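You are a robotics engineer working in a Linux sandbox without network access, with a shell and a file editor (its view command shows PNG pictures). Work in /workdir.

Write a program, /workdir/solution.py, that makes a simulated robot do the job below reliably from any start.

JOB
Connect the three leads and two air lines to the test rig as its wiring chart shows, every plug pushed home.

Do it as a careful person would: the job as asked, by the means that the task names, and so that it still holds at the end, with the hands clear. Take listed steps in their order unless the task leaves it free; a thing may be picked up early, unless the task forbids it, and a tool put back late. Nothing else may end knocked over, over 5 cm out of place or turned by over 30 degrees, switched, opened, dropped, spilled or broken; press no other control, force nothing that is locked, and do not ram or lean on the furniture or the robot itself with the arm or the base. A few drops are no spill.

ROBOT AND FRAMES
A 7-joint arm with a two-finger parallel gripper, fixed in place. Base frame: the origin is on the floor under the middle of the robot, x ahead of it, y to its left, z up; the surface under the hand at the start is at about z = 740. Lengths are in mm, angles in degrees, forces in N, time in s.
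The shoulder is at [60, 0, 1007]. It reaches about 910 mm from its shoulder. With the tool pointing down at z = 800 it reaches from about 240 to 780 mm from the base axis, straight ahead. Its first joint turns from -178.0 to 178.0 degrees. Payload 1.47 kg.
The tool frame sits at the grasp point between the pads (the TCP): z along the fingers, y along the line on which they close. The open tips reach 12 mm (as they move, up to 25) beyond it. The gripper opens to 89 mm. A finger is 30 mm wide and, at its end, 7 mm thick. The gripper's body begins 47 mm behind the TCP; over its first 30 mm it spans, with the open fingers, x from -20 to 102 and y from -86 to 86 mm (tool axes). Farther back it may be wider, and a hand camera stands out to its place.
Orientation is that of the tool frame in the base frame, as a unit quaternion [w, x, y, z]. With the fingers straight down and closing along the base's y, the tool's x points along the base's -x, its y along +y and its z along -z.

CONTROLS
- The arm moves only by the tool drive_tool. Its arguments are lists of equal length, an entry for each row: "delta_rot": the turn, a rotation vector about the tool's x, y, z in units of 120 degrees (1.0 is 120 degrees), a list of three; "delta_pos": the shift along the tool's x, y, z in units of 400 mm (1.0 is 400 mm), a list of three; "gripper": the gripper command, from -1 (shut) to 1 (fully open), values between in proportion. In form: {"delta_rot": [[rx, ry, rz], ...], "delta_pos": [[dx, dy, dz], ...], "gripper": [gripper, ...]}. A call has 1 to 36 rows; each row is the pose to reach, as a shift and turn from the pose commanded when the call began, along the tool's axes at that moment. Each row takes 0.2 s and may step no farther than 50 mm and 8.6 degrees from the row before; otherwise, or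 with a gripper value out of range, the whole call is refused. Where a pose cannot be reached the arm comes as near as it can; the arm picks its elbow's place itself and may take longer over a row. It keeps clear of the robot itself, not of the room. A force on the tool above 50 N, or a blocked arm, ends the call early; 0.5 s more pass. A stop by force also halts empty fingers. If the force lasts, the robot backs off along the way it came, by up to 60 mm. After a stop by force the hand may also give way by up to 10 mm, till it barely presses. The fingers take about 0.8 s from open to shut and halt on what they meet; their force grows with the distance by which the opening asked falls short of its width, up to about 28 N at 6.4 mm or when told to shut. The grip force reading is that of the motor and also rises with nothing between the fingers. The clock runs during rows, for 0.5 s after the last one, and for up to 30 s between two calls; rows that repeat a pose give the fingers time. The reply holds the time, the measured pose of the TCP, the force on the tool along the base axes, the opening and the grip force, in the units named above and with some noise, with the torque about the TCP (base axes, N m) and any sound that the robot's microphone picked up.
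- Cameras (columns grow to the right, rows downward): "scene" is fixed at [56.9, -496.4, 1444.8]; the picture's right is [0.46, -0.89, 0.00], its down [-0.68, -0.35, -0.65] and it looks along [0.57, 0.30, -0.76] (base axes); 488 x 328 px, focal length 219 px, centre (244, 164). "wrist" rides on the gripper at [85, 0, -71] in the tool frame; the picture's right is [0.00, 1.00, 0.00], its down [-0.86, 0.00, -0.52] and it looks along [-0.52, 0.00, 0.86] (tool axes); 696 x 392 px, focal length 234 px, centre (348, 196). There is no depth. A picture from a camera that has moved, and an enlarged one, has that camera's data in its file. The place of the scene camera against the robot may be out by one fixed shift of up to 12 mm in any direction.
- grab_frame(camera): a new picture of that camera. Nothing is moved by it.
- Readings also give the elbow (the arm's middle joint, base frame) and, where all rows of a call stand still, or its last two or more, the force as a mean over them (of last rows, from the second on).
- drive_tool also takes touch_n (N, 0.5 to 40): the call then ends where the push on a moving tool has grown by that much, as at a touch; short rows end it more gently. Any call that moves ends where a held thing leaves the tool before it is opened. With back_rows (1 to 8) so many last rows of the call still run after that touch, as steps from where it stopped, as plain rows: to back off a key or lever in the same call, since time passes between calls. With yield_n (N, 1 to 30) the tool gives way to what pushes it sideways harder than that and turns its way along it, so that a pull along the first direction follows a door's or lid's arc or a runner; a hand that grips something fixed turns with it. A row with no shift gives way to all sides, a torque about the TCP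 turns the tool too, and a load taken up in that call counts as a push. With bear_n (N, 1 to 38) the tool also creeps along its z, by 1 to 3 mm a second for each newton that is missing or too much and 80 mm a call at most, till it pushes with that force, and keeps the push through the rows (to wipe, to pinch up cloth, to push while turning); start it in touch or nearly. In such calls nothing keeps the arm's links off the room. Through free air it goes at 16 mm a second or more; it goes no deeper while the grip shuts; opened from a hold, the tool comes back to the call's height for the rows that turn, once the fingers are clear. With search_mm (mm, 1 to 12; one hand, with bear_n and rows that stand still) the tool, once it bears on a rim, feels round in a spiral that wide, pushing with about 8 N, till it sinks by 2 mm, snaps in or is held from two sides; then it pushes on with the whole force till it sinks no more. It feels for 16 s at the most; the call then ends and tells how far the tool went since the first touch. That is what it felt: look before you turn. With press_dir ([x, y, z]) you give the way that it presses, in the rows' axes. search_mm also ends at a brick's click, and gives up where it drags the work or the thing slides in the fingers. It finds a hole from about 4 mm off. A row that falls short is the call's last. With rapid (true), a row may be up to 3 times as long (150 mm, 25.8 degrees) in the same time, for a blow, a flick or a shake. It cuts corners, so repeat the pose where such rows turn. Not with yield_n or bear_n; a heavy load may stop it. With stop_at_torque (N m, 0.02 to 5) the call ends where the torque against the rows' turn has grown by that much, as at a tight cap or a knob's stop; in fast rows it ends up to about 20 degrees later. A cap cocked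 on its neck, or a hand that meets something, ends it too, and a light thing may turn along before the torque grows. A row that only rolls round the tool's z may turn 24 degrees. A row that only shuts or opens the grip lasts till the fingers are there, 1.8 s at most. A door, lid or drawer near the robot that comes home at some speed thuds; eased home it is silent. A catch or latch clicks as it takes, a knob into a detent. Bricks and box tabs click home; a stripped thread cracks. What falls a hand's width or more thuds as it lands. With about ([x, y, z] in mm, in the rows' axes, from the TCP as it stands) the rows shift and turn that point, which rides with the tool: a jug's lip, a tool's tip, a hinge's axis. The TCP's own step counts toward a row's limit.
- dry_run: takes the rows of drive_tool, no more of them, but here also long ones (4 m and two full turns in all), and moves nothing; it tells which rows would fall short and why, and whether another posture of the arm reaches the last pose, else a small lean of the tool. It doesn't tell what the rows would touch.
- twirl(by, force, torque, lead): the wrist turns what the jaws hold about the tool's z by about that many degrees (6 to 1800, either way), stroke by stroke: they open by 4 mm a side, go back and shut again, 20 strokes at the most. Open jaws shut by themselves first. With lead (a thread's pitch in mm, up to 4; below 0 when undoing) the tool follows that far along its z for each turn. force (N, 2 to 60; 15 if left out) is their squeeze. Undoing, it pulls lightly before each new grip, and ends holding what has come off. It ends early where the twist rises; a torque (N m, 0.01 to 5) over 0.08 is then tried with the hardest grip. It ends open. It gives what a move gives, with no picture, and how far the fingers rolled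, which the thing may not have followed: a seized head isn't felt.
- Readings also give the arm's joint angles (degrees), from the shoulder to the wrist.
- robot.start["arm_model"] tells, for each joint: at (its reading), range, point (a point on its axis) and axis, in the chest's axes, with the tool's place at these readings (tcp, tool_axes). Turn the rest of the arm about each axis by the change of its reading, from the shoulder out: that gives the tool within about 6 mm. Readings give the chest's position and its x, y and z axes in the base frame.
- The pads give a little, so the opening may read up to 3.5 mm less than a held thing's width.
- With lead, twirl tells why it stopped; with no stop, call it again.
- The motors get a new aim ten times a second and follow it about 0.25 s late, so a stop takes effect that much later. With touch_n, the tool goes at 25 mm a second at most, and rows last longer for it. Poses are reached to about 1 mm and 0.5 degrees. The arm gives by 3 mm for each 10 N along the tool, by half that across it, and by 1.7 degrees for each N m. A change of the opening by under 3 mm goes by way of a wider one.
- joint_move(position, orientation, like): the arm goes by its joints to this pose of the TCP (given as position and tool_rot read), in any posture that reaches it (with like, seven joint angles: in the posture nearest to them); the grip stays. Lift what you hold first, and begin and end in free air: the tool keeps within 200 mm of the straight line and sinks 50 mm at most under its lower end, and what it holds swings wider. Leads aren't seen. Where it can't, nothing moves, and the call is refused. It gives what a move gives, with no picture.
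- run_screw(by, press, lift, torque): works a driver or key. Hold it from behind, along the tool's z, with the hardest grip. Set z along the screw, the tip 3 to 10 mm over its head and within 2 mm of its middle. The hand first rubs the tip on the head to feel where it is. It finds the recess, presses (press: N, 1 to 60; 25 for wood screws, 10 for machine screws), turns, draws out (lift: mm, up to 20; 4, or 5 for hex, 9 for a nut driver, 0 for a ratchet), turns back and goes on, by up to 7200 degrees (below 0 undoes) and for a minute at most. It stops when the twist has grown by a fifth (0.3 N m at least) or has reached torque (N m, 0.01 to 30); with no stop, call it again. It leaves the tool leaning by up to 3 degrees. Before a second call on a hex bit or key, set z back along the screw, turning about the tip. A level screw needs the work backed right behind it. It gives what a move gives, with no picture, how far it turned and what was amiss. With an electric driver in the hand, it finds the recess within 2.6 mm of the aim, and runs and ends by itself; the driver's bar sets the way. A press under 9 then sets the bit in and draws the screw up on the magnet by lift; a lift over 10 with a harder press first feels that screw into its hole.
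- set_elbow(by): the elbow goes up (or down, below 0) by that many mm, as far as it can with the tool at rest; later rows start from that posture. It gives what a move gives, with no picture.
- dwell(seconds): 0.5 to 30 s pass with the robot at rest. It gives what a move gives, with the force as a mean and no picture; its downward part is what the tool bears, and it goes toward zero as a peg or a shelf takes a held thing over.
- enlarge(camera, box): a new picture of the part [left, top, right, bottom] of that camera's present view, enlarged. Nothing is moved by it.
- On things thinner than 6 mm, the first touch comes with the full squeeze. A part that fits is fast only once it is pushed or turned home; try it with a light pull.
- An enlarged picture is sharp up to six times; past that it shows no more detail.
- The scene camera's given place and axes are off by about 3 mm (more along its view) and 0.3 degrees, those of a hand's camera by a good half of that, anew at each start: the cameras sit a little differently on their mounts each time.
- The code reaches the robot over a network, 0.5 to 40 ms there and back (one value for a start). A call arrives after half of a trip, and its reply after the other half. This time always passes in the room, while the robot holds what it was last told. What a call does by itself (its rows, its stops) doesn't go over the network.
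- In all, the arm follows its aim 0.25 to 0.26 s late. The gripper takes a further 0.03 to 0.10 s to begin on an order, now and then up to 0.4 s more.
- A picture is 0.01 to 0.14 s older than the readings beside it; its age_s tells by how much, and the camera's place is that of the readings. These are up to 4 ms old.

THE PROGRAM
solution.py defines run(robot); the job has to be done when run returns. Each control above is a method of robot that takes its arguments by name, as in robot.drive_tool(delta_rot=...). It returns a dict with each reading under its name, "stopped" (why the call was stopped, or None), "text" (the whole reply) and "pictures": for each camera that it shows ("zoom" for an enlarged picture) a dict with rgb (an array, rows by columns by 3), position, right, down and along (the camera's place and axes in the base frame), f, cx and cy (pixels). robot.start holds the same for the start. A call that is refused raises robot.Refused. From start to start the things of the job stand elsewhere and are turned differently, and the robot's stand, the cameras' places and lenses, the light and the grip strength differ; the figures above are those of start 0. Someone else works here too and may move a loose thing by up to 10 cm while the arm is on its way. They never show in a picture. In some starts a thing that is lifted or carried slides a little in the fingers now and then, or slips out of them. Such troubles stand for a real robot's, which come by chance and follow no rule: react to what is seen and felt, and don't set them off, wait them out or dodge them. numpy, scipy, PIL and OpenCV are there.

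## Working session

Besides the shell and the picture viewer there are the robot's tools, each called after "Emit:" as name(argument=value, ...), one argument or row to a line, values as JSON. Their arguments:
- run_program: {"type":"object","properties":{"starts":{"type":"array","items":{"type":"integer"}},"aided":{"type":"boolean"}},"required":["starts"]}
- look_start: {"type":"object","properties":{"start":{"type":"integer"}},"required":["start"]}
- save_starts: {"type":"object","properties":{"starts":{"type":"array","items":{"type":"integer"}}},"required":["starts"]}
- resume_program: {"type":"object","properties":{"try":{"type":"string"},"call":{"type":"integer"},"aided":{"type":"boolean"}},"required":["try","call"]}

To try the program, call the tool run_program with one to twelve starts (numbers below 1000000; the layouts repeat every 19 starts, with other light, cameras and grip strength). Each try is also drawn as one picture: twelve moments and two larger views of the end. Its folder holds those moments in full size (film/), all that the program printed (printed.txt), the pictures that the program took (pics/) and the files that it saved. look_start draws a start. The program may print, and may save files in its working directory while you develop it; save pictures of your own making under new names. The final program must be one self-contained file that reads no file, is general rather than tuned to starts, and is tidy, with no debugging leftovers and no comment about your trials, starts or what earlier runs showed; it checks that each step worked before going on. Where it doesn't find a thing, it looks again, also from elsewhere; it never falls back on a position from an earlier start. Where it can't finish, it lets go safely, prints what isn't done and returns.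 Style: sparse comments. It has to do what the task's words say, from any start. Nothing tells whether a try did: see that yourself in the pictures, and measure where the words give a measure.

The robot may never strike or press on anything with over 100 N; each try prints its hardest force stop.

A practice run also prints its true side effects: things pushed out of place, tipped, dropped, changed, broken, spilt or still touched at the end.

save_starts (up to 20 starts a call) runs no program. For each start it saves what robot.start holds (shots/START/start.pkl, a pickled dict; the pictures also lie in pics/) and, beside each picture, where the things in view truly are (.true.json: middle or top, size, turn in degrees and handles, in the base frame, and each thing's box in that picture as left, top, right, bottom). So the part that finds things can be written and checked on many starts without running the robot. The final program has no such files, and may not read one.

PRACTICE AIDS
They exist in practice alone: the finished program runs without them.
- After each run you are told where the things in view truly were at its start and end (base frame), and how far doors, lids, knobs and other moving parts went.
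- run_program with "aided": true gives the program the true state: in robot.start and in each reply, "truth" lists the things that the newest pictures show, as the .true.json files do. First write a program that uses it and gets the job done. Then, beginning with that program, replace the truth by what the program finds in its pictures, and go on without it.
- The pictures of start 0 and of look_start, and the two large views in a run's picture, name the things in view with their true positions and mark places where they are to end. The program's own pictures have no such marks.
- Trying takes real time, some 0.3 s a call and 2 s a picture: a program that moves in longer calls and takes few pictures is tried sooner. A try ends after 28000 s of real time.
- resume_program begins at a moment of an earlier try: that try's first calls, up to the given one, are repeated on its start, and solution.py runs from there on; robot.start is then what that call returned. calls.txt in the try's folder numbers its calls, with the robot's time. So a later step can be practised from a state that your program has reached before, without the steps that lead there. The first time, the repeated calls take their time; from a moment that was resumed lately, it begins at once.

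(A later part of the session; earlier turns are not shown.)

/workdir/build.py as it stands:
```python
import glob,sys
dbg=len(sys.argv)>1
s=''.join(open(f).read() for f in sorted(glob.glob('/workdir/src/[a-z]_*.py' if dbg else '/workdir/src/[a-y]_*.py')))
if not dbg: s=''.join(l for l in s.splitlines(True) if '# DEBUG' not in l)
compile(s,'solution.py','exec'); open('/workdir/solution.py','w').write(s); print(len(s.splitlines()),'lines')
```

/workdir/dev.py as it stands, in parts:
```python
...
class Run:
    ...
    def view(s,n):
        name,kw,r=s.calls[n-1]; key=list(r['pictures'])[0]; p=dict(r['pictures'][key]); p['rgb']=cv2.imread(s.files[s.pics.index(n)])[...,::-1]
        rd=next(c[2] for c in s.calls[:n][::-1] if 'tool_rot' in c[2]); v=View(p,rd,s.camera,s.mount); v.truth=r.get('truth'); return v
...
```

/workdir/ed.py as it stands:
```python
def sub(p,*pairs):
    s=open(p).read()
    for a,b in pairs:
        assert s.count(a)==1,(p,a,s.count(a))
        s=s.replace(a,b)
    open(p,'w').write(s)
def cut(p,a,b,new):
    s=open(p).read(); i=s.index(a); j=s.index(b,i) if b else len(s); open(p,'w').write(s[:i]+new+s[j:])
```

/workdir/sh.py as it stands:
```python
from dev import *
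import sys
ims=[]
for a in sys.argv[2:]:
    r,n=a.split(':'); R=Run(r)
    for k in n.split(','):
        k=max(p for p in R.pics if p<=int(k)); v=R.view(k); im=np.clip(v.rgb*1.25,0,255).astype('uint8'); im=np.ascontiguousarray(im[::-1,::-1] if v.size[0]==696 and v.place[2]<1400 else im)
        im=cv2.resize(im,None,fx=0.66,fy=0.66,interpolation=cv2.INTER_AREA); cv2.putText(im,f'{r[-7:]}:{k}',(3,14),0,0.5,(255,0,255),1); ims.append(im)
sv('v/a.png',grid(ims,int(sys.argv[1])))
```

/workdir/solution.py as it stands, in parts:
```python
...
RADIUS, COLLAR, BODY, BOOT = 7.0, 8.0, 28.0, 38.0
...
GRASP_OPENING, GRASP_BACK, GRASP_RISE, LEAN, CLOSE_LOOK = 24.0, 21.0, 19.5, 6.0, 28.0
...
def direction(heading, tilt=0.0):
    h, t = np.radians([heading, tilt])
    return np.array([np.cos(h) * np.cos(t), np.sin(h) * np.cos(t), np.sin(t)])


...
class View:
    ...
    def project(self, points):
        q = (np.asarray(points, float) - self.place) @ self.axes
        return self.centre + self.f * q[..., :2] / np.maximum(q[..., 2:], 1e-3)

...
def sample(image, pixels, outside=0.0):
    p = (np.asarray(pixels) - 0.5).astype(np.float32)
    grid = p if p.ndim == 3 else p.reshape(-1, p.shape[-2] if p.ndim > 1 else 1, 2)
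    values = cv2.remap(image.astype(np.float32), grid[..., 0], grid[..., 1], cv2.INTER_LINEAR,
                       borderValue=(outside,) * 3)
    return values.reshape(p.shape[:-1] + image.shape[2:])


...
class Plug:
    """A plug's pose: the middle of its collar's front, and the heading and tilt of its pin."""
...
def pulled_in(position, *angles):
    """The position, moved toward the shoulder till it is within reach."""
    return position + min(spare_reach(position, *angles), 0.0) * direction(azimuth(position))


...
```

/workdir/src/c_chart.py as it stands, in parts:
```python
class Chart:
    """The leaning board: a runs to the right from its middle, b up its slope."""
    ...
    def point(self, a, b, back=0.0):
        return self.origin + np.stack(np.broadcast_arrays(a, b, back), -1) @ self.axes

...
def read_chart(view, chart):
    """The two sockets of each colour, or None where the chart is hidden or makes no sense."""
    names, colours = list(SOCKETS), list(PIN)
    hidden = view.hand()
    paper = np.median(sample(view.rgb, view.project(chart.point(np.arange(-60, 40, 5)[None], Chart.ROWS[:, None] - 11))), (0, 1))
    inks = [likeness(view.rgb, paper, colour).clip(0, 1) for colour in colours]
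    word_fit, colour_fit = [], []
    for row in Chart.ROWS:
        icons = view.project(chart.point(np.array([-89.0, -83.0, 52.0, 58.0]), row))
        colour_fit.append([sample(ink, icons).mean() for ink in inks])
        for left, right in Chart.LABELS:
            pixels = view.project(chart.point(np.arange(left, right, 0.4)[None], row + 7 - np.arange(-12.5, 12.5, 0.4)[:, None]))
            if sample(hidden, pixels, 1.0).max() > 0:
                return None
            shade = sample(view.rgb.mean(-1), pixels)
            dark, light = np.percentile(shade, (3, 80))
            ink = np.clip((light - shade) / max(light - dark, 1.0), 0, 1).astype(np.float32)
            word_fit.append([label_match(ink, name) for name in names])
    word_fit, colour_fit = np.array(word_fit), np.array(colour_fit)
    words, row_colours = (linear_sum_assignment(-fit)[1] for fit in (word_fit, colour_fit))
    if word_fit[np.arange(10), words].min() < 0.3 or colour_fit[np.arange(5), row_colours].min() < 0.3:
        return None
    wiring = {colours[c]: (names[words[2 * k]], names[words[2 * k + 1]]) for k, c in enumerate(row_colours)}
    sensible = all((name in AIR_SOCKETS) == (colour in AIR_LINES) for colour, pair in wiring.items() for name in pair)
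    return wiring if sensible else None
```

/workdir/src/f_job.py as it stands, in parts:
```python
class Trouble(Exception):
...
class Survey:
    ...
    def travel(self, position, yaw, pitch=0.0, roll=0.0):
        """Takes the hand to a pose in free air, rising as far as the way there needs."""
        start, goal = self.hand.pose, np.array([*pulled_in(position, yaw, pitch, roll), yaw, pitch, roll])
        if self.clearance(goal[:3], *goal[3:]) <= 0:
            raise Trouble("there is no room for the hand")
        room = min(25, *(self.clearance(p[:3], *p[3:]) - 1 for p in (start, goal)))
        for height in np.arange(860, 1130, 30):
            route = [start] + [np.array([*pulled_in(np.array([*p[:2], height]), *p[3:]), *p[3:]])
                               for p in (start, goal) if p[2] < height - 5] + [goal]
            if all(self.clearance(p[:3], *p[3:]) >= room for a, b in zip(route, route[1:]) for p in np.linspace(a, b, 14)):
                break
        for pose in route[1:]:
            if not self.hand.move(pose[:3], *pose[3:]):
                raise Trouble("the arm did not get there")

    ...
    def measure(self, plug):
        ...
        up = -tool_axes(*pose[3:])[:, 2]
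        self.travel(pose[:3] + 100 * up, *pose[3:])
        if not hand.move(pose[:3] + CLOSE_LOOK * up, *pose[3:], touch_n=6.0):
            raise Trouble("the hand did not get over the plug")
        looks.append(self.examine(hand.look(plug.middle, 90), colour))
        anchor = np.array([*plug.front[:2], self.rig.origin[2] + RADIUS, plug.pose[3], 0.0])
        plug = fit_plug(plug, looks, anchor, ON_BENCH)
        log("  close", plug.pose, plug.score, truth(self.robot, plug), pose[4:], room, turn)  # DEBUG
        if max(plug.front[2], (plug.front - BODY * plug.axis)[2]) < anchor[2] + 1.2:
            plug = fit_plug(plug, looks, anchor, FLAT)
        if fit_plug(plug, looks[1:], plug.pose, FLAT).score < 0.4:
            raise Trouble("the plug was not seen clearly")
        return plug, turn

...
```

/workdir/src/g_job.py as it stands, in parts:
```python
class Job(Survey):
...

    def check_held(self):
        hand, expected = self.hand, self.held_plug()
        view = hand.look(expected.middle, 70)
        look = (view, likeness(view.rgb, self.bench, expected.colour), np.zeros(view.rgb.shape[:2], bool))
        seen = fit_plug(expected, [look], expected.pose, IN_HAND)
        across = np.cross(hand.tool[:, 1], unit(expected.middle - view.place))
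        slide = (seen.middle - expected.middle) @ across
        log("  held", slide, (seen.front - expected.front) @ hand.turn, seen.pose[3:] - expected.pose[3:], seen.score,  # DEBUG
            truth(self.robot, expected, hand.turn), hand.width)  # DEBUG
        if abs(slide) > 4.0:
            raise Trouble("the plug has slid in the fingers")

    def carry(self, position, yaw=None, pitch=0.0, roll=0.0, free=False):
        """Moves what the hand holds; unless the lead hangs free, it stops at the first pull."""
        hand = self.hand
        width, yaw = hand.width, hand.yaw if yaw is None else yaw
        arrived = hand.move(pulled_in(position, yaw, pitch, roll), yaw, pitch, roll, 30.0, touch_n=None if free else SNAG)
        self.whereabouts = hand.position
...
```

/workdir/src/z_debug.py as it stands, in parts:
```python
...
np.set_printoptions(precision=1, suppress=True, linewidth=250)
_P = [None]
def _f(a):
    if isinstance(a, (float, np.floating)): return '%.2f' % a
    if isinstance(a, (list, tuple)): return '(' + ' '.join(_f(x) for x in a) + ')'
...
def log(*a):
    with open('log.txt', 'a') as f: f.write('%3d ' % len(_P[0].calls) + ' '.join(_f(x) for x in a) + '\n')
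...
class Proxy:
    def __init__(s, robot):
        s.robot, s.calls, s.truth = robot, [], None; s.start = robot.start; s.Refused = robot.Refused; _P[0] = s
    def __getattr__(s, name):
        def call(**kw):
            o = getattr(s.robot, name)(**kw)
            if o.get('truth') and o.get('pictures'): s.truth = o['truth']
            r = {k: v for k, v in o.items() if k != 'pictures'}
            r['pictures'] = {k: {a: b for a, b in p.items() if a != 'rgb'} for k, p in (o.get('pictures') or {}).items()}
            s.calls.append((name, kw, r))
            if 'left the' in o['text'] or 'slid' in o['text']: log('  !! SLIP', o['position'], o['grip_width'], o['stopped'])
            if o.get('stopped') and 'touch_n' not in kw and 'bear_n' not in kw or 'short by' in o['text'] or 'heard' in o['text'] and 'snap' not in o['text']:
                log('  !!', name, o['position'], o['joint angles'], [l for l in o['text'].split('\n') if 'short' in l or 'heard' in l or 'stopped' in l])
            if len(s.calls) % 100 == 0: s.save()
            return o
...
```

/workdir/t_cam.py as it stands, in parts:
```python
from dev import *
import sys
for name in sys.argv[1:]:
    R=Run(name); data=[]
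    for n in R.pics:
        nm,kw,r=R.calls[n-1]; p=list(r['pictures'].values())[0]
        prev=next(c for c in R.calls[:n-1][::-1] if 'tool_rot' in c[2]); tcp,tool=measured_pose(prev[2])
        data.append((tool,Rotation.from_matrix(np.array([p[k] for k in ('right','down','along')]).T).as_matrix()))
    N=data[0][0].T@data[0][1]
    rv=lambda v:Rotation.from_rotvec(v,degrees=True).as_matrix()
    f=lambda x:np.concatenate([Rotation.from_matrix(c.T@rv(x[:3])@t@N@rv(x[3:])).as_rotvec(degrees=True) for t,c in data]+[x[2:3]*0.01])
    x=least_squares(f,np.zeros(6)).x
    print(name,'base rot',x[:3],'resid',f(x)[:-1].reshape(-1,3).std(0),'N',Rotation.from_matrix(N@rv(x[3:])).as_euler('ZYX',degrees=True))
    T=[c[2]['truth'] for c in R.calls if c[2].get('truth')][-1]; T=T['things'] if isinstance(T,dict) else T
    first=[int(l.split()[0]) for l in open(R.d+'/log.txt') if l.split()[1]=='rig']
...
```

```bash
cd /workdir && grep '!!' runs/015_start203/log.txt | cut -c1-400; python - <<'EOF'
from dev import *
R=Run('015_start203')
for k in range(1,20):
    c=R.calls[k-1]; print(k,c[0],c[2].get('position'),c[2].get('joint angles'),c[2].get('elbow'),c[2]['stopped'],len(c[1].get('delta_pos',[])))
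EOF
python sh.py 3 015_start203:12,16,19
```

```text
 14   !! drive_tool (570.10 -59.80 1155.10) (-22.30 46.20 5.50 21.20 30.20 134.00 64.00) (out of reach, approached as far as the arm can: row 10 (row 10: the arm is stretched; short by 2.0 mm and 8.0 degrees))
1 drive_tool [338.9, 124.5, 1067.7] [58.5, -38.3, -24.2, 130.4, -14.8, 85.5, -139.6] [4.8, -134.3, 1264.9] None 3
2 drive_tool [338.9, 124.5, 1067.7] [58.5, -38.3, -24.2, 130.4, -14.8, 85.5, -139.6] [4.8, -134.3, 1264.9] None 1
3 drive_tool [354.6, 93.4, 1066.0] [41.5, -35.1, -17.3, 130.5, -9.8, 83.6, -92.1] [-23.9, -95.6, 1275.3] None 20
4 drive_tool [385.3, 30.8, 1064.5] [11.5, -29.7, -4.5, 128.5, -2.4, 81.3, 9.1] [-34.9, -21.2, 1287.4] None 19
5 drive_tool [416.4, -32.2, 1061.5] [-15.5, -23.9, 8.3, 124.4, 3.5, 79.2, 112.3] [-6.8, 25.3, 1299.4] None 19
6 drive_tool [429.2, -59.5, 1059.6] [-26.1, -21.4, 14.1, 122.3, 5.1, 78.3, 161.0] [12.7, 37.0, 1300.6] None 19
7 grab_frame None None None None 0
8 drive_tool [420.3, -59.7, 1170.0] [-23.5, -38.8, 5.8, 125.3, 14.0, 70.7, 155.3] [-70.3, 61.0, 1266.9] None 6
9 grab_frame None None None None 0
10 drive_tool [579.4, -76.9, 1148.4] [-22.9, -15.4, 10.0, 116.6, 17.7, 46.1, 153.3] [35.7, 17.2, 1302.6] None 7
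11 dwell [579.2, -76.7, 1148.7] [-22.9, -15.5, 10.0, 116.7, 17.7, 45.9, 153.3] [37.3, 19.7, 1303.8] None 0
12 enlarge None None None None 0
13 drive_tool [574.4, -67.0, 1151.7] [-19.1, 2.2, -3.6, 91.6, 35.1, 83.7, 91.8] [119.3, -23.8, 1297.4] None 19
14 drive_tool [570.1, -59.8, 1155.1] [-22.3, 46.2, 5.5, 21.2, 30.2, 134.0, 64.0] [291.2, -87.9, 1173.9] None 18
15 dwell [570.0, -59.7, 1155.3] [-22.4, 46.1, 5.5, 21.3, 30.2, 134.0, 64.0] [293.8, -90.7, 1171.7] None 0
16 enlarge None None None None 0
17 drive_tool [547.0, -123.0, 1172.8] [-31.3, -19.5, 11.2, 116.0, 18.9, 51.2, 152.8] [24.6, 34.0, 1300.6] None 25
18 dwell [547.1, -122.9, 1172.8] [-31.3, -19.5, 11.2, 116.0, 18.9, 51.2, 152.8] [24.6, 34.0, 1300.6] None 0
19 enlarge None None None None 0
```

View /workdir/v/a.png

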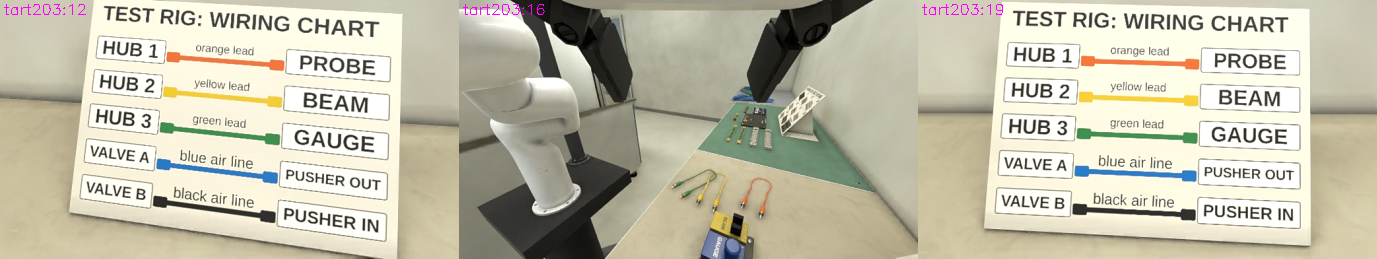

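```bash
cd /workdir && python - <<'EOF'
from ed import *
cut('src/f_job.py','        for height in np.arange(860, 1130, 30):','            if all(self.clearance','''        upright = abs(goal[3] - start[3]) > 120
        for height in np.arange(860, 1130, 30):
            route = [start]
            for pose in (start, goal):
                angles = (pose[3], 0.0, 0.0) if upright else pose[3:]
                if pose[2] < height - 5 or np.abs(pose[3:] - angles).max() > 3:
                    route.append(np.array([*pulled_in(np.array([*pose[:2], max(pose[2], height)]), *angles), *angles]))
            route.append(goal)
''')
sub('src/f_job.py',
('''        if max(plug.front[2], (plug.front - BODY * plug.axis)[2]) < anchor[2] + 1.2:
''','''        if max(plug.front[2], (plug.front - BODY * plug.axis)[2]) < anchor[2] + (2.8 if abs(plug.tilt) < 2.5 else 1.2):
'''))
sub('src/c_chart.py',
('''    paper = np.median(sample(view.rgb, view.project(chart.point(np.arange(-60, 40, 5)[None], Chart.ROWS[:, None] - 11))), (0, 1))
''','''    blank = chart.point(np.arange(-60, 40, 5)[None], Chart.ROWS[:, None] - 11)
    paper = np.median(sample(view.rgb, view.project(blank)), (0, 1)) + 1
'''))
sub('src/g_job.py',
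('''            raise Trouble("the plug has slid in the fingers")
''','''            raise Trouble("the plug has slid in the fingers")
        if abs(seen.tilt - expected.tilt) > 3.0 and seen.score > 0.6:
            held = self.held
            tilt = held.tilt + seen.tilt - expected.tilt
            front = held.front + GRASP_BACK * (direction(held.heading, tilt) - held.axis)
            self.held = Plug(held.colour, [*front, held.heading, tilt])
'''),
('''    def check_held(self):
''','''    def check_held(self):
        """Sees that the plug is still where the fingers took it, and allows for a tilt that its cable gave it."""
'''))
sub('src/z_debug.py',
('''            o = getattr(s.robot, name)(**kw)
''','''            import sys
            callers = [sys._getframe(k).f_code.co_name for k in (3, 4)] if name == 'drive_tool' and sys._getframe(1).f_code.co_name == 'drive' else ['', '']
            if DROP and callers[0] == 'carry' and callers[1] != 'relay' and s.rng.random() < DROP and s.drops < 5:
                s.drops += 1
                k = s.rng.integers(1, len(kw['gripper']) + 1)
                o = s.robot.drive_tool(**{a: b[:k] if isinstance(b, list) else b for a, b in kw.items()})
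                s.robot.drive_tool(delta_pos=[[0, 0, 0]] * 3, delta_rot=[[0, 0, 0]] * 3, gripper=[-0.5] * 3)
                o = s.robot.drive_tool(delta_pos=[[0, 0, 0]] * 3, delta_rot=[[0, 0, 0]] * 3, gripper=[-1] * 3)
                o['stopped'] = 'injected'
                log('  INJECTED DROP', callers[1], o['position'], o['grip_width'])
            else:
                o = getattr(s.robot, name)(**kw)
'''),
('''s.Refused = robot.Refused; _P[0] = s''','''s.Refused = robot.Refused; _P[0] = s
        s.rng = np.random.default_rng(int(abs(sum(robot.start['position'])) * 10 + robot.start['pictures']['wrist']['rgb'].sum() % 1000)); s.drops = 0'''),
('_P = [None]\n','_P = [None]\nDROP = 0.05\n'))
EOF
python build.py dbg; sed -n '/def travel/,/def go_near/p' solution.py
```

```text
1461 lines
    def travel(self, position, yaw, pitch=0.0, roll=0.0):
        """Takes the hand to a pose in free air, rising as far as the way there needs."""
        start, goal = self.hand.pose, np.array([*pulled_in(position, yaw, pitch, roll), yaw, pitch, roll])
        if self.clearance(goal[:3], *goal[3:]) <= 0:
            raise Trouble("there is no room for the hand")
        room = min(25, *(self.clearance(p[:3], *p[3:]) - 1 for p in (start, goal)))
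        upright = abs(goal[3] - start[3]) > 120
        for height in np.arange(860, 1130, 30):
            route = [start]
            for pose in (start, goal):
                angles = (pose[3], 0.0, 0.0) if upright else pose[3:]
                if pose[2] < height - 5 or np.abs(pose[3:] - angles).max() > 3:
                    route.append(np.array([*pulled_in(np.array([*pose[:2], max(pose[2], height)]), *angles), *angles]))
            route.append(goal)
            if all(self.clearance(p[:3], *p[3:]) >= room for a, b in zip(route, route[1:]) for p in np.linspace(a, b, 14)):
                break
        for pose in route[1:]:
            if not self.hand.move(pose[:3], *pose[3:]):
                raise Trouble("the arm did not get there")

    def go_near(self, position, *angles):
```

Emit:
run_program(
  starts=[304,306,308,310,313,315,317,319],
  aided=true,
)

```text
start 304: the program ran to its end; ended at 973 s after 586 calls; force stops 0; side effects: none; picture: runs/016_start304/film.png
truly, at the start (base frame, mm): green lead middle [329.0, 105.0, 747.0]; green plug middle [350.0, 4.0, 747.0], turned -153.0 degrees; green plug middle [399.0, 29.0, 747.0], turned -153.0 degrees; yellow lead middle [374.0, 238.0, 743.0]; yellow plug middle [327.0, 145.0, 747.0], turned 169.0 degrees; yellow plug middle [381.0, 135.0, 747.0], turned 169.0 degrees; orange lead middle [607.0, 213.0, 743.0]; orange plug middle [583.0, 112.0, 747.0], turned -178.0 degrees; orange plug middle [638.0, 114.0, 747.0], turned -178.0 degrees; black air line middle [338.0, -529.0, 743.0]; black plug middle [359.0, -430.0, 747.0], turned -28.0 degrees; black plug middle [408.0, -455.0, 747.0], turned -28.0 degrees; blue air line middle [550.0, -509.0, 743.0]; blue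 plug middle [469.0, -447.0, 747.0], turned 37.0 degrees; blue plug middle [513.0, -414.0, 747.0], turned 37.0 degrees; wiring chart middle [762.0, -219.0, 873.0], turned -108.0 degrees
truly, at the end (base frame, mm): green lead middle [353.0, -58.0, 763.0]; green plug middle [446.0, 2.0, 776.0], turned 89.0 degrees; green plug middle [446.0, -131.0, 776.0], turned -90.0 degrees; yellow lead middle [415.0, -7.0, 776.0]; yellow plug middle [446.0, -91.0, 776.0], turned 90.0 degrees; yellow plug middle [446.0, 61.0, 776.0], turned 90.0 degrees; orange lead middle [350.0, -111.0, 768.0]; orange plug middle [446.0, -182.0, 776.0], turned -90.0 degrees; orange plug middle [446.0, -51.0, 776.0], turned -90.0 degrees; black air line middle [350.0, -313.0, 758.0]; black plug middle [444.0, -275.0, 776.0], turned -90.0 degrees; black plug middle [444.0, -364.0, 776.0], turned -90.0 degrees; blue air line middle [349.0, -277.0, 758.0]; blue plug middle [444.0, -235.0, 776.0], turned -90.0 degrees; blue plug middle [444.0, -324.0, 776.0], turned -90.0 degrees
Setback: the lead slipped out of the fingers
Setback: the lead slipped out of the fingers
Setback: the lead slipped out of the fingers
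All ten plugs are home.

start 306: the program ran to its end; ended at 1783 s after 1148 calls; force stops 0; side effects: none; picture: runs/016_start306/film.png
truly, at the start (base frame, mm): green lead middle [409.0, 239.0, 743.0]; green plug middle [423.0, 136.0, 747.0], turned -157.0 degrees; green plug middle [474.0, 157.0, 747.0], turned -157.0 degrees; yellow lead middle [552.0, 377.0, 743.0]; yellow plug middle [502.0, 286.0, 747.0], turned 167.0 degrees; yellow plug middle [556.0, 274.0, 747.0], turned 167.0 degrees; orange lead middle [668.0, 305.0, 743.0]; orange plug middle [636.0, 206.0, 747.0], turned 177.0 degrees; orange plug middle [691.0, 203.0, 747.0], turned 177.0 degrees; black air line middle [397.0, -470.0, 743.0]; black plug middle [363.0, -374.0, 747.0], turned 4.0 degrees; black plug middle [418.0, -370.0, 747.0], turned 4.0 degrees; blue air line middle [624.0, -448.0, 743.0]; blue plug middle [627.0, -346.0, 747.0], turned -17.0 degrees; blue plug middle [679.0, -363.0, 747.0], turned -17.0 degrees
truly, at the end (base frame, mm): green lead middle [296.0, 176.0, 741.0]; green plug middle [388.0, 199.0, 748.0], turned -61.0 degrees; green plug middle [393.0, 176.0, 747.0], turned -103.0 degrees; yellow lead middle [407.0, 81.0, 765.0]; yellow plug middle [496.0, 161.0, 776.0], turned -90.0 degrees; yellow plug middle [496.0, 9.0, 776.0], turned 90.0 degrees; orange lead middle [402.0, -11.0, 758.0]; orange plug middle [496.0, -82.0, 776.0], turned -90.0 degrees; orange plug middle [496.0, 49.0, 776.0], turned -90.0 degrees; black air line middle [400.0, -213.0, 758.0]; black plug middle [493.0, -175.0, 777.0], turned -90.0 degrees; black plug middle [494.0, -264.0, 776.0], turned -90.0 degrees; blue air line middle [401.0, -185.0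, 767.0]; blue plug middle [494.0, -224.0, 776.0], turned 90.0 degrees; blue plug middle [494.0, -135.0, 776.0], turned -90.0 degrees
Setback: the lead slipped out of the fingers
Setback: the fingers met something on the way down
Setback: the cable offers no hold
Setback: the fingers met something on the way down
Setback: the cable offers no hold
Setback: the cable offers no hold
Setback: the cable offers no hold
Setback: the cable offers no hold
Setback: the cable offers no hold
Setback: the cable offers no hold
Setback: the cable offers no hold
Setback: the plug is not where it was seen
Setback: the lead slipped out of the fingers
Setback: the fingers met something on the way down
Setback: the fingers met something on the way down
Setback: the cable offers no hold
Setback: the cable offers no hold
Setback: the cable offers no hold
Setback: the cable offers no hold
Setback: the cable offers no hold
Setback: the cable offers no hold
Setback: the cable offers no hold
Setback: the cable offers no hold
Setback: the cable offers no hold
Setback: the cable offers no hold
Setback: the cable offers no hold
Setback: the cable offers no hold
Setback: the cable offers no hold
Setback: the cable offers no hold
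Setback: the cable offers no hold
Setback: the cable offers no hold
Setback: the cable offers no hold
Setback: the cable offers no hold
Setback: the cable offers no hold
Setback: the cable offers no hold
Setback: the cable offers no hold
Setback: the cable offers no hold
Setback: the cable offers no hold
Setback: the cable offers no hold
Setback: the cable offers no hold
Setback: the plug is not where it was seen
Setback: the cable offers no hold
Setback: the cable offers no hold
Setback: the cable offers no hold
Setback: the cable offers no hold
Setback: the cable offers no hold
Setback: the cable offers no hold
Setback: the cable offers no hold
Setback: the cable offers no hold
Not connected: GAUGE, HUB 3

start 308: the program ran to its end; ended at 965 s after 580 calls; force stops 0; side effects: none; picture: runs/016_start308/film.png
truly, at the start (base frame, mm): green lead middle [434.0, 359.0, 743.0]; green plug middle [404.0, 260.0, 747.0], turned 179.0 degrees; green plug middle [459.0, 258.0, 747.0], turned 179.0 degrees; yellow lead middle [535.0, 435.0, 743.0]; yellow plug middle [512.0, 334.0, 747.0], turned -177.0 degrees; yellow plug middle [567.0, 337.0, 747.0], turned -177.0 degrees; orange lead middle [641.0, 378.0, 743.0]; orange plug middle [646.0, 275.0, 747.0], turned -161.0 degrees; orange plug middle [698.0, 292.0, 747.0], turned -161.0 degrees; black air line middle [456.0, -360.0, 745.0]; black plug middle [384.0, -286.0, 747.0], turned 28.0 degrees; black plug middle [434.0, -262.0, 747.0], turned 28.0 degrees; blue air line middle [488.0, -301.0, 743.0]; blue plug middle [487.0, -199.0, 747.0], turned -15.0 degrees; blue plug middle [540.0, -213.0, 747.0], turned -15.0 degrees
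truly, at the end (base frame, mm): green lead middle [401.0, 135.0, 761.0]; green plug middle [496.0, 202.0, 776.0], turned 90.0 degrees; green plug middle [496.0, 69.0, 776.0], turned 90.0 degrees; yellow lead middle [403.0, 183.0, 761.0]; yellow plug middle [496.0, 109.0, 776.0], turned -90.0 degrees; yellow plug middle [496.0, 261.0, 776.0], turned -90.0 degrees; orange lead middle [401.0, 85.0, 759.0]; orange plug middle [496.0, 18.0, 776.0], turned -90.0 degrees; orange plug middle [496.0, 149.0, 776.0], turned -90.0 degrees; black air line middle [400.0, -113.0, 758.0]; black plug middle [494.0, -75.0, 776.0], turned -90.0 degrees; black plug middle [494.0, -164.0, 776.0], turned -90.0 degrees; blue air line middle [400.0, -85.0, 767.0]; blue plug middle [494.0, -124.0, 776.0], turned 89.0 degrees; blue plug middle [493.0, -35.0, 777.0], turned -89.0 degrees; wiring chart middle [759.0, -45.0, 873.0], turned -94.0 degrees
Setback: the lead slipped out of the fingers
Setback: the lead slipped out of the fingers
All ten plugs are home.

start 310: the program ran to its end; ended at 1440 s after 863 calls; force stops 0; side effects: none; picture: runs/016_start310/film.png
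truly, at the start (base frame, mm): green lead middle [297.0, 135.0, 743.0]; green plug middle [303.0, 31.0, 747.0], turned -161.0 degrees; green plug middle [355.0, 48.0, 747.0], turned -161.0 degrees; yellow lead middle [393.0, 237.0, 743.0]; yellow plug middle [399.0, 133.0, 747.0], turned -161.0 degrees; yellow plug middle [451.0, 150.0, 747.0], turned -161.0 degrees; orange lead middle [624.0, 160.0, 743.0]; orange plug middle [656.0, 62.0, 747.0], turned -146.0 degrees; orange plug middle [702.0, 92.0, 747.0], turned -146.0 degrees; black air line middle [369.0, -406.0, 743.0]; black plug middle [308.0, -325.0, 747.0], turned 21.0 degrees; black plug middle [360.0, -305.0, 747.0], turned 21.0 degrees; blue air line middle [482.0, -531.0, 743.0]; blue plug middle [483.0, -429.0, 747.0], turned -16.0 degrees; blue plug middle [536.0, -444.0, 747.0], turned -16.0 degrees
truly, at the end (base frame, mm): green lead middle [352.0, -68.0, 761.0]; green plug middle [446.0, 2.0, 776.0], turned 90.0 degrees; green plug middle [446.0, -131.0, 776.0], turned 90.0 degrees; yellow lead middle [355.0, -17.0, 761.0]; yellow plug middle [446.0, -91.0, 776.0], turned -90.0 degrees; yellow plug middle [446.0, 61.0, 776.0], turned -90.0 degrees; orange lead middle [422.0, -95.0, 822.0]; orange plug middle [446.0, -182.0, 776.0], turned -91.0 degrees; orange plug middle [446.0, -51.0, 776.0], turned 90.0 degrees; black air line middle [350.0, -316.0, 757.0]; black plug middle [444.0, -275.0, 776.0], turned -90.0 degrees; black plug middle [444.0, -364.0, 776.0], turned -90.0 degrees; blue air line middle [349.0, -283.0, 759.0]; blue plug middle [444.0, -235.0, 776.0], turned -90.0 degrees; blue plug middle [444.0, -324.0, 776.0], turned -90.0 degrees
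Setback: the lead slipped out of the fingers
Setback: the lead slipped out of the fingers
Setback: the lead slipped out of the fingers
Setback: the lead slipped out of the fingers
Setback: the lead slipped out of the fingers
Setback: the plug met something before the socket
Setback: the lead was held back
Setback: the lead was held back
Setback: the lead was held back
Setback: the lead was held back
Setback: the lead was held back
Setback: the lead was held back
All ten plugs are home.

start 313: the program ran to its end; ended at 996 s after 595 calls; force stops 0; side effects: none; picture: runs/016_start313/film.png
truly, at the start (base frame, mm): green lead middle [492.0, 374.0, 743.0]; green plug middle [451.0, 279.0, 747.0], turned 172.0 degrees; green plug middle [505.0, 271.0, 747.0], turned 172.0 degrees; yellow lead middle [547.0, 223.0, 747.0]; yellow plug middle [495.0, 146.0, 747.0], turned 146.0 degrees; yellow plug middle [539.0, 116.0, 747.0], turned 147.0 degrees; orange lead middle [750.0, 343.0, 743.0]; orange plug middle [685.0, 261.0, 747.0], turned 157.0 degrees; orange plug middle [736.0, 240.0, 747.0], turned 157.0 degrees; black air line middle [416.0, -348.0, 743.0]; black plug middle [395.0, -249.0, 747.0], turned -4.0 degrees; black plug middle [450.0, -253.0, 747.0], turned -4.0 degrees; blue air line middle [514.0, -420.0, 743.0]; blue plug middle [501.0, -319.0, 747.0], turned -8.0 degrees; blue plug middle [555.0, -327.0, 747.0], turned -8.0 degrees; wiring chart middle [822.0, -110.0, 873.0], turned -98.0 degrees
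truly, at the end (base frame, mm): green lead middle [454.0, 31.0, 766.0]; green plug middle [546.0, 102.0, 776.0], turned -90.0 degrees; green plug middle [546.0, -31.0, 776.0], turned 90.0 degrees; yellow lead middle [458.0, 70.0, 762.0]; yellow plug middle [546.0, 9.0, 776.0], turned -90.0 degrees; yellow plug middle [546.0, 161.0, 776.0], turned -90.0 degrees; orange lead middle [453.0, -7.0, 763.0]; orange plug middle [546.0, -82.0, 776.0], turned -93.0 degrees; orange plug middle [546.0, 49.0, 776.0], turned -90.0 degrees; black air line middle [450.0, -215.0, 757.0]; black plug middle [544.0, -175.0, 776.0], turned -90.0 degrees; black plug middle [544.0, -264.0, 776.0], turned -90.0 degrees; blue air line middle [449.0, -176.0, 758.0]; blue plug middle [544.0, -135.0, 776.0], turned -90.0 degrees; blue plug middle [544.0, -224.0, 776.0], turned -90.0 degrees; wiring chart middle [822.0, -110.0, 873.0], turned -98.0 degrees
Setback: the lead slipped out of the fingers
Setback: the fingers met something on the way down
Setback: the fingers met something on the way down
Setback: the fingers met something on the way down
All ten plugs are home.

start 315: the program ran to its end; ended at 1296 s after 761 calls; force stops 0; side effects: none; picture: runs/016_start315/film.png
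truly, at the start (base frame, mm): green lead middle [337.0, 202.0, 743.0]; green plug middle [332.0, 98.0, 747.0], turned -167.0 degrees; green plug middle [386.0, 110.0, 747.0], turned -167.0 degrees; yellow lead middle [450.0, 265.0, 743.0]; yellow plug middle [441.0, 161.0, 747.0], turned -169.0 degrees; yellow plug middle [495.0, 171.0, 747.0], turned -169.0 degrees; orange lead middle [670.0, 311.0, 743.0]; orange plug middle [655.0, 208.0, 747.0], turned -173.0 degrees; orange plug middle [710.0, 215.0, 747.0], turned -173.0 degrees; black air line middle [384.0, -382.0, 743.0]; black plug middle [362.0, -283.0, 747.0], turned -3.0 degrees; black plug middle [417.0, -286.0, 747.0], turned -3.0 degrees; blue air line middle [452.0, -504.0, 743.0]; blue plug middle [424.0, -407.0, 747.0], turned -1.0 degrees; blue plug middle [475.0, -405.0, 747.0], turned 2.0 degrees
truly, at the end (base frame, mm): green lead middle [359.0, -28.0, 768.0]; green plug middle [446.0, -81.0, 776.0], turned 22.0 degrees; green plug middle [446.0, 52.0, 776.0], turned -91.0 degrees; yellow lead middle [354.0, 31.0, 758.0]; yellow plug middle [446.0, -41.0, 776.0], turned -90.0 degrees; yellow plug middle [446.0, 111.0, 776.0], turned -90.0 degrees; orange lead middle [353.0, -72.0, 764.0]; orange plug middle [446.0, -1.0, 776.0], turned -90.0 degrees; orange plug middle [446.0, -132.0, 776.0], turned 90.0 degrees; black air line middle [350.0, -263.0, 760.0]; black plug middle [444.0, -225.0, 776.0], turned -90.0 degrees; black plug middle [444.0, -314.0, 776.0], turned -90.0 degrees; blue air line middle [350.0, -235.0, 768.0]; blue plug middle [444.0, -274.0, 776.0], turned 90.0 degrees; blue plug middle [444.0, -185.0, 776.0], turned -90.0 degrees
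Setback: the lead slipped out of the fingers
Setback: the fingers met something on the way down
Setback: the fingers met something on the way down
Setback: the fingers met something on the way down
Setback: the fingers met something on the way down
Setback: the lead slipped out of the fingers
Setback: the fingers met something on the way down
Setback: the lead slipped out of the fingers
Setback: the lead slipped out of the fingers
Setback: the lead slipped out of the fingers
All ten plugs are home.

start 317: the program ran to its end; ended at 1247 s after 726 calls; force stops 0; side effects: none; picture: runs/016_start317/film.png
truly, at the start (base frame, mm): green lead middle [460.0, 299.0, 744.0]; green plug middle [388.0, 223.0, 747.0], turned 152.0 degrees; green plug middle [438.0, 197.0, 747.0], turned 153.0 degrees; yellow lead middle [516.0, 297.0, 744.0]; yellow plug middle [490.0, 196.0, 747.0], turned -180.0 degrees; yellow plug middle [544.0, 197.0, 747.0], turned -179.0 degrees; orange lead middle [668.0, 340.0, 743.0]; orange plug middle [624.0, 246.0, 747.0], turned 170.0 degrees; orange plug middle [678.0, 237.0, 747.0], turned 170.0 degrees; black air line middle [531.0, -488.0, 743.0]; black plug middle [493.0, -394.0, 747.0], turned 6.0 degrees; black plug middle [548.0, -388.0, 747.0], turned 6.0 degrees; blue air line middle [614.0, -527.0, 743.0]; blue plug middle [633.0, -427.0, 747.0], turned -26.0 degrees; blue plug middle [683.0, -451.0, 747.0], turned -26.0 degrees
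truly, at the end (base frame, mm): green lead middle [452.0, -10.0, 758.0]; green plug middle [546.0, -81.0, 776.0], turned -89.0 degrees; green plug middle [546.0, 52.0, 776.0], turned -90.0 degrees; yellow lead middle [455.0, 39.0, 757.0]; yellow plug middle [546.0, -41.0, 776.0], turned -90.0 degrees; yellow plug middle [546.0, 111.0, 776.0], turned -90.0 degrees; orange lead middle [455.0, -73.0, 763.0]; orange plug middle [546.0, -132.0, 776.0], turned -90.0 degrees; orange plug middle [546.0, -1.0, 776.0], turned 89.0 degrees; black air line middle [452.0, -275.0, 765.0]; black plug middle [543.0, -225.0, 777.0], turned -90.0 degrees; black plug middle [543.0, -314.0, 777.0], turned -99.0 degrees; blue air line middle [449.0, -228.0, 758.0]; blue plug middle [544.0, -185.0, 776.0], turned -90.0 degrees; blue plug middle [544.0, -274.0, 776.0], turned -90.0 degrees
Setback: the lead slipped out of the fingers
Setback: the lead slipped out of the fingers
Setback: the lead slipped out of the fingers
Setback: the lead slipped out of the fingers
Setback: the fingers met something on the way down
Setback: the lead slipped out of the fingers
Setback: the fingers met something on the way down
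Setback: the fingers met something on the way down
Setback: the fingers met something on the way down
Setback: the fingers met something on the way down
All ten plugs are home.

start 319: the program ran to its end; ended at 997 s after 640 calls; force stops 0; side effects: none; picture: runs/016_start319/film.png
truly, at the start (base frame, mm): green lead middle [484.0, 163.0, 743.0]; green plug middle [432.0, 73.0, 747.0], turned 165.0 degrees; green plug middle [485.0, 59.0, 747.0], turned 165.0 degrees; yellow lead middle [545.0, 283.0, 744.0]; yellow plug middle [500.0, 189.0, 747.0], turned 170.0 degrees; yellow plug middle [554.0, 180.0, 747.0], turned 170.0 degrees; orange lead middle [600.0, 193.0, 743.0]; orange plug middle [620.0, 91.0, 747.0], turned -153.0 degrees; orange plug middle [669.0, 116.0, 747.0], turned -153.0 degrees; black air line middle [447.0, -508.0, 743.0]; black plug middle [453.0, -407.0, 747.0], turned -19.0 degrees; black plug middle [505.0, -425.0, 747.0], turned -19.0 degrees; blue air line middle [596.0, -597.0, 743.0]; blue plug middle [546.0, -508.0, 747.0], turned 14.0 degrees; blue plug middle [600.0, -495.0, 747.0], turned 14.0 degrees
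truly, at the end (base frame, mm): green lead middle [402.0, -68.0, 757.0]; green plug middle [496.0, -131.0, 776.0], turned -90.0 degrees; green plug middle [496.0, 2.0, 776.0], turned -90.0 degrees; yellow lead middle [404.0, -16.0, 760.0]; yellow plug middle [496.0, -91.0, 776.0], turned -90.0 degrees; yellow plug middle [496.0, 61.0, 776.0], turned -90.0 degrees; orange lead middle [401.0, -115.0, 760.0]; orange plug middle [496.0, -182.0, 776.0], turned -90.0 degrees; orange plug middle [496.0, -51.0, 776.0], turned -90.0 degrees; black air line middle [400.0, -313.0, 758.0]; black plug middle [494.0, -275.0, 776.0], turned -90.0 degrees; black plug middle [494.0, -364.0, 776.0], turned -90.0 degrees; blue air line middle [399.0, -278.0, 759.0]; blue plug middle [494.0, -235.0, 776.0], turned -90.0 degrees; blue plug middle [494.0, -324.0, 776.0], turned -90.0 degrees; wiring chart middle [731.0, -260.0, 873.0], turned -89.0 degrees
Setback: the lead slipped out of the fingers
Setback: the lead slipped out of the fingers
Setback: the lead slipped out of the fingers
Setback: the lead slipped out of the fingers
Setback: the lead slipped out of the fingers
All ten plugs are home.
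```

```bash
cd /workdir; grep -v "socket\|held\|press\|push\|chart\|plan" runs/016_start306/log.txt | cut -c1-170 | head -64
```

```text
 41 rig [507.2 161.3 740.1] 0.05 [-0.   1.5  2.1  0.2 -0.1 -0. ] 22 21 0.15
 44   straighten (-1.30 16.30 41.50 86.60 -11.20 81.30 -49.40) (32.50 12.90 1.10 86.70 -0.70 80.50 -56.40)
 45 lead green {'orange': np.float64(231.56364175271517), 'yellow': np.float64(159.59666359410065), 'green': np.float64(11.738684289184206)}
 49   option green [-2.7 35.7  6.9] -64.00 0.80 2.15 1.00
 49   option green [18.2 86.8  6.9] -64.00 0.71 0.18 -1.00
 49 plug green [18.2 86.8  6.9] -64.00
 52   hover [427.7 124.9 746.7 -66.6   0.1] 0.95 (0.98)
 56   close [427.3 125.  745.9 -66.5   0.5] 0.96 (TRUE [ 0.5 -0.1  1.2] -0.51 90) [0. 0.] 11.31 180
 61   gripped 13.80 [-21.    0.  -19.9 180.    0.3]
 64   INJECTED DROP bring_lead (418.00 144.80 1185.80) 0.10
 65 TROUBLE the lead slipped out of the fingers 0.10 (mean force: [0.06, 0.05, -0.05]) 
 70   option green [-20.8 121.2   6.9] -16.00 0.70 1.33 0
 72   option green [-20.8 121.2   6.9] -16.00 0.67 1.28 0
 76   option green [-22.3 122.7   6.9] -8.00 0.63 1.16 0
 78   option green [-26.8 122.7   6.9] -8.00 0.69 2.18 -1.00
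 78   option green [-41.8 124.2   6.9] 24.00 0.64 2.12 1.00
 78 plug green [-22.3 122.7   6.9] -8.00
 81   hover [405.1 176.8 747.  -11.9  -0.3] 0.83 (0.87 0.83)
 85   close [404.5 176.3 746.3 -12.1   0.7] 0.83 (TRUE [0.3 0.1 0.9] 0.14 90) [0. 0.] 21.15 180
 86 TROUBLE the fingers met something on the way down 24.20 (stopped in row 2: the force on the tool changed by as much as was asked; the commanded pose now lies on the r
 93   option green [-17.8 121.2   6.9] -16.00 0.68 2.29 0
 95   option green [-17.8 121.2   6.9] -16.00 0.67 2.28 0
 99   option green [-34.3 125.7   6.9] 32.00 0.63 2.61 0
101   option green [-23.8 124.2   6.9] -8.00 0.69 3.19 -1.00
101   option green [-38.8 125.7   6.9] 24.00 0.65 2.07 1.00
103 TROUBLE the cable offers no hold 24.20 () 
108   option green [-19.3 121.2   6.9] -16.00 0.70 2.21 0
110   option green [-17.8 121.2   6.9] -16.00 0.69 2.25 0
114   straighten (2.00 16.00 37.30 85.90 -9.90 81.30 -50.10) (31.70 13.10 1.70 86.20 -0.50 80.50 -56.40)
115   option green [-32.8 125.7   6.9] 32.00 0.64 2.76 0
117   option green [-23.8 122.7   6.9] -8.00 0.68 3.11 0
119   option green [-37.3 125.7   6.9] 24.00 0.63 1.94 1.00
119   option green [-23.8 130.2   6.9] -112.00 0.59 3.56 1.00
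121   straighten (-13.70 33.60 -43.50 64.50 22.30 89.70 37.40) (-39.50 28.00 -1.60 64.90 0.60 87.20 48.70)
122 plug green [-37.3 125.7   6.9] 24.00
125   hover [398.8 205.9 747.2  31.   -2.6] 0.70 (0.89 0.84)
129   close [398.5 204.9 746.2  30.4  -4.3] 0.77 (TRUE [-0.2  0.1  0.9] -0.41 84) [0. 0.] 25.95 180
130 TROUBLE the fingers met something on the way down 24.20 (stopped in row 2: the force on the tool changed by as much as was asked; the commanded pose now lies on the r
137   option green [-17.8 121.2   6.9] -16.00 0.69 2.39 0
139   option green [-19.3 121.2   6.9] -16.00 0.68 2.12 0
143   straighten (-3.50 17.00 44.10 86.60 -12.20 81.30 -48.60) (32.40 13.00 0.80 86.80 -0.30 80.30 -56.70)
144   option green [-34.3 125.7   6.9] 32.00 0.62 3.67 0
146   option green [-23.8 122.7   6.9] -8.00 0.68 4.19 -1.00
146   option green [-38.8 125.7   6.9] 24.00 0.63 3.01 1.00
148 TROUBLE the cable offers no hold 24.20 () 
153   option green [-17.8 121.2   6.9] -16.00 0.68 2.33 0
155   option green [-19.3 121.2   6.9] -16.00 0.67 2.22 -1.00
155   option green [-35.8 125.7   6.9] 32.00 0.66 3.17 1.00
157 TROUBLE the cable offers no hold 24.20 () 
162   option green [-19.3 121.2   6.9] -16.00 0.68 2.25 0
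164   option green [-19.3 122.7   6.9] -16.00 0.66 2.20 0
168   option green [-19.3 122.7   6.9] -8.00 0.62 2.16 0
170   option green [-23.8 122.7   6.9] -8.00 0.69 4.11 -1.00
170   option green [-38.8 125.7   6.9] 24.00 0.63 3.07 1.00
172 TROUBLE the cable offers no hold 24.20 () 
177   option green [-17.8 121.2   6.9] -16.00 0.69 2.39 0
179   option green [-19.3 122.7   6.9] -16.00 0.67 2.27 -1.00
179   option green [-35.8 125.7   6.9] 32.00 0.66 3.17 1.00
181 TROUBLE the cable offers no hold 24.20 () 
186   option green [-17.8 121.2   6.9] -16.00 0.67 2.26 0
188   option green [-19.3 122.7   6.9] -16.00 0.67 2.32 0
192   option green [-32.8 127.2   6.9] 32.00 0.62 3.66 0
194   option green [-23.8 122.7   6.9] -8.00 0.68 4.16 -1.00
194   option green [-38.8 125.7   6.9] 24.00 0.62 3.10 1.00
```

```bash
cd /workdir && python sh.py 3 016_start306:70,81,85,125,129,103; grep -E "DROP|TROUBLE|relay|pinch|close|gripped|socket" runs/016_start310/log.txt | cut -c1-150 | head -70
```

```text
 49   close [306.5  19.6 747.1 -71.2  -0. ] 0.97 (TRUE [ 0.4  0.  -0.1] 0.15 90) [0. 0.] 77.34 180
 54   gripped 14.10 [-21.4   0.  -18.8 180.   -0.4]
 62   INJECTED DROP bring_lead (410.60 2.20 909.40) 0.20
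 63 TROUBLE the lead slipped out of the fingers 0.20 (mean force: [-0.17, 0.04, 0.1]) 
 75   close [ 319.2 -188.3  747.   -73.6    0.1] 0.95 (TRUE [ 0.2 -0.2  0.1] 179.60 90) [0. 0.] 68.30 180
 79   gripped 13.60 [-21.3   0.  -19.9 180.   -0.4]
113    socket HUB 3 -0.26 -0.08 [-0.2 -0.2] 0.96 (TRUE [ 0.4  0.1 -0.4] -180.00 90)
122   close [333.   74.6 749.4  74.9   4.6] 0.88 (TRUE [0.1 0.9 0.6] 178.09 98) [0. 0.] 69.54 180
124   gripped 13.40 [-20.9   0.  -17.4 180.    4.5]
154    socket GAUGE -0.14 -0.50 [0.1 0.1] 1.00 (TRUE [ 0.4  0.1 -1.4] -180.00 92)
167   close [403.2 121.7 746.7 -71.1   0. ] 0.98 (TRUE [-0.3 -0.1  0.3] 0.10 90) [0. 0.] 11.20 180
170   gripped 14.00 [-20.6   0.  -19.4 180.    0.1]
172   INJECTED DROP pick (396.50 141.60 778.80) 0.00
173 TROUBLE the lead slipped out of the fingers 0.00 (mean force: [0.22, 0.17, -0.06]) 
187   close [455.  139.2 748.  -71.4  -0.9] 1.00 (TRUE [-0.2 -0.6 -1.2] 0.43 90) [0. 0.] 42.76 0
190   gripped 14.00 [ 20.9   0.  -20.1   0.    0.1]
194   INJECTED DROP bring_lead (432.20 171.70 1189.70) 0.20
195 TROUBLE the lead slipped out of the fingers 0.20 (mean force: [0.15, 0.02, 0.17]) 
207   close [ 420.9  215.9  747.4 -136.8    0.7] 0.96 (TRUE [ 0.4 -0.1 -0.3] -0.23 90) [0. 0.] 70.47 180
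210   gripped 14.00 [-21.1   0.  -19.6 180.   -0.1]
249    socket HUB 2 -0.45 -0.40 [-0.4  0.2] 0.93 (TRUE [ 0.4  0.1 -0.4] 0.00 90)
258   close [327.  110.1 747.6  72.6  -0.2] 0.98 (TRUE [ 0.6 -0.6 -0.6] -1.62 90) [0. 0.] 75.63 180
263   gripped 13.70 [-20.4   0.  -19.5 180.    0.1]
292    socket BEAM -0.25 -0.44 [-0.4  0. ] 0.93 (TRUE [ 0.4  0.1 -0.4] 0.00 90)
305   close [708.7  82.2 747.4 -56.2  -0.7] 0.97 (TRUE [ 0.  -0.2 -0.5] 0.18 90) [0. 0.] 13.80 180
310   gripped 14.20 [-20.5   0.  -19.5 180.    0.1]
318   INJECTED DROP bring_lead (412.40 -50.20 941.50) 0.00
319 TROUBLE the lead slipped out of the fingers 0.00 (mean force: [-0.03, -0.11, -0.25]) 
332   close [ 338.6 -231.5  746.9  -61.9   -0.3] 0.98 (TRUE [-0.  -0.1  0. ] -0.05 90) [0. 0.] 38.25 180
336   gripped 13.90 [-21.2   0.  -19.7 180.    0.3]
364    socket PROBE -0.04 -0.04 [-0.   0.1] 0.99 (TRUE [ 0.4  0.1 -0.4] 0.00 91)
373   close [315.7  20.3 749.1  76.6  -6.8] 0.96 (TRUE [ 0.1 -0.8 -0.5] 103.42 83) [0. 0.] 51.69 180
375   gripped 14.10 [-20.9   0.  -21.7 180.   -7. ]
378   INJECTED DROP bring_plug (310.60 0.60 825.60) 0.00
379 TROUBLE the lead slipped out of the fingers 0.00 (mean force: [0.01, -0.07, -0.17]) 
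391   close [323.1  38.5 749.   78.  -14.4] 1.00 (TRUE [-0.7 -1.1 -2. ] 5.98 72) [0. 0.] 45.81 180
396   gripped 14.10 [-19.9   0.  -25.8 180.  -14.3]
414 TROUBLE the plug met something before the socket 14.10 (stopped in row 1: the force on the tool changed by as much as was asked; the commanded pos
424 relay orange [122.8  84.5   2. ] 25.96 67.13 [240.  82.   2.] 150
439   pinched 2.80 [371.5 -62.6 769. ] 26.56
440 TROUBLE the lead was held back 2.80 (stopped in row 3: the force on the tool changed by as much as was asked; the commanded pose now lies on the r
450 relay orange [131.3 103.9   2. ] 31.23 86.92 [120.  94.   2.] 60
465   pinched 3.00 [354.7 -73.  769.4] 20.73
466 TROUBLE the lead was held back 3.00 (stopped in row 3: the force on the tool changed by as much as was asked; the commanded pose now lies on the r
476 relay orange [138.9 122.5   2. ] 26.36 108.91 [180.  64.   2.] 60
491   pinched 3.10 [338.7 -78.6 768.2] 24.74
492 TROUBLE the lead was held back 3.10 (stopped in row 3: the force on the tool changed by as much as was asked; the commanded pose now lies on the r
502 relay orange [190.8 158.4   2. ] 94.09 176.93 [216.  46.   2.] 0
517   pinched 3.60 [ 298.9 -132.9  765.2] 96.36
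518 TROUBLE the lead was held back 3.60 (stopped in row 5: the force on the tool changed by as much as was asked; the commanded pose now lies on the r
528 relay orange [169.4 157.3   2. ] 66.37 157.82 [174.  64.   2.] 30
543   pinched 3.00 [ 301.  -108.5  769. ] 65.13
544 TROUBLE the lead was held back 3.00 (stopped in row 5: the force on the tool changed by as much as was asked; the commanded pose now lies on the r
554 relay orange [149.3 146.    2. ] 30.14 132.72 [162.  94.   2.] 60
569   pinched 3.00 [310.9 -92.7 768.7] 53.27
570 TROUBLE the lead was held back 3.00 (stopped in row 4: the force on the tool changed by as much as was asked; the commanded pose now lies on the r
580 relay orange [105.9  76.6   2. ] 7.38 48.59 [258. 100.   2.] -150
598   pinched 2.70 [382.7 -47.6 765.3] 22.53
615   close [ 335.2 -223.1  746.8 -124.4   -8.4] 0.97 (TRUE [0.1 0.3 0.4] 170.42 81) [0. 0.] 38.76 180
617   gripped 14.10 [-21.2   0.  -22.7 180.   -8.2]
648    socket HUB 1 -0.63 -0.39 [ 0.  -0.4] 0.87 (TRUE [ 0.4  0.1 -0.4] -180.00 90)
663   close [ 302.9 -311.4  747.2  110.9    1. ] 0.98 (TRUE [ 0.1 -0.6  0. ] 0.07 90) [0. 0.] 84.81 180
668   gripped 13.90 [-20.1   0.  -20.1 180.    0.1]
702    socket VALVE B -0.32 -0.24 [0.1 0. ] 1.00 (TRUE [ 0.4  0.1 -0.4] 0.00 90)
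711   close [ 349.4 -514.7  747.9  -69.6   -0.5] 0.95 (TRUE [-0.5  0.5 -1. ] 0.59 90) [0. 0.] 96.51 180
713   gripped 13.50 [-20.8   0.  -19.3 180.    0.4]
742    socket PUSHER IN -0.24 -0.23 [-0.1  0.1] 0.97 (TRUE [ 0.4  0.1 -0.4] 0.00 90)
755   close [ 539.7 -430.8  747.8   73.1   -1.9] 0.95 (TRUE [ 0.4  0.2 -1.2] 0.91 90) [0. 0.] 27.14 0
760   gripped 13.90 [ 21.1   0.  -20.2   0.   -0. ]
795    socket PUSHER OUT -0.10 -0.31 [-0.2 -0.3] 0.94 (TRUE [ 0.4  0.1 -0.4] 0.00 90)
```

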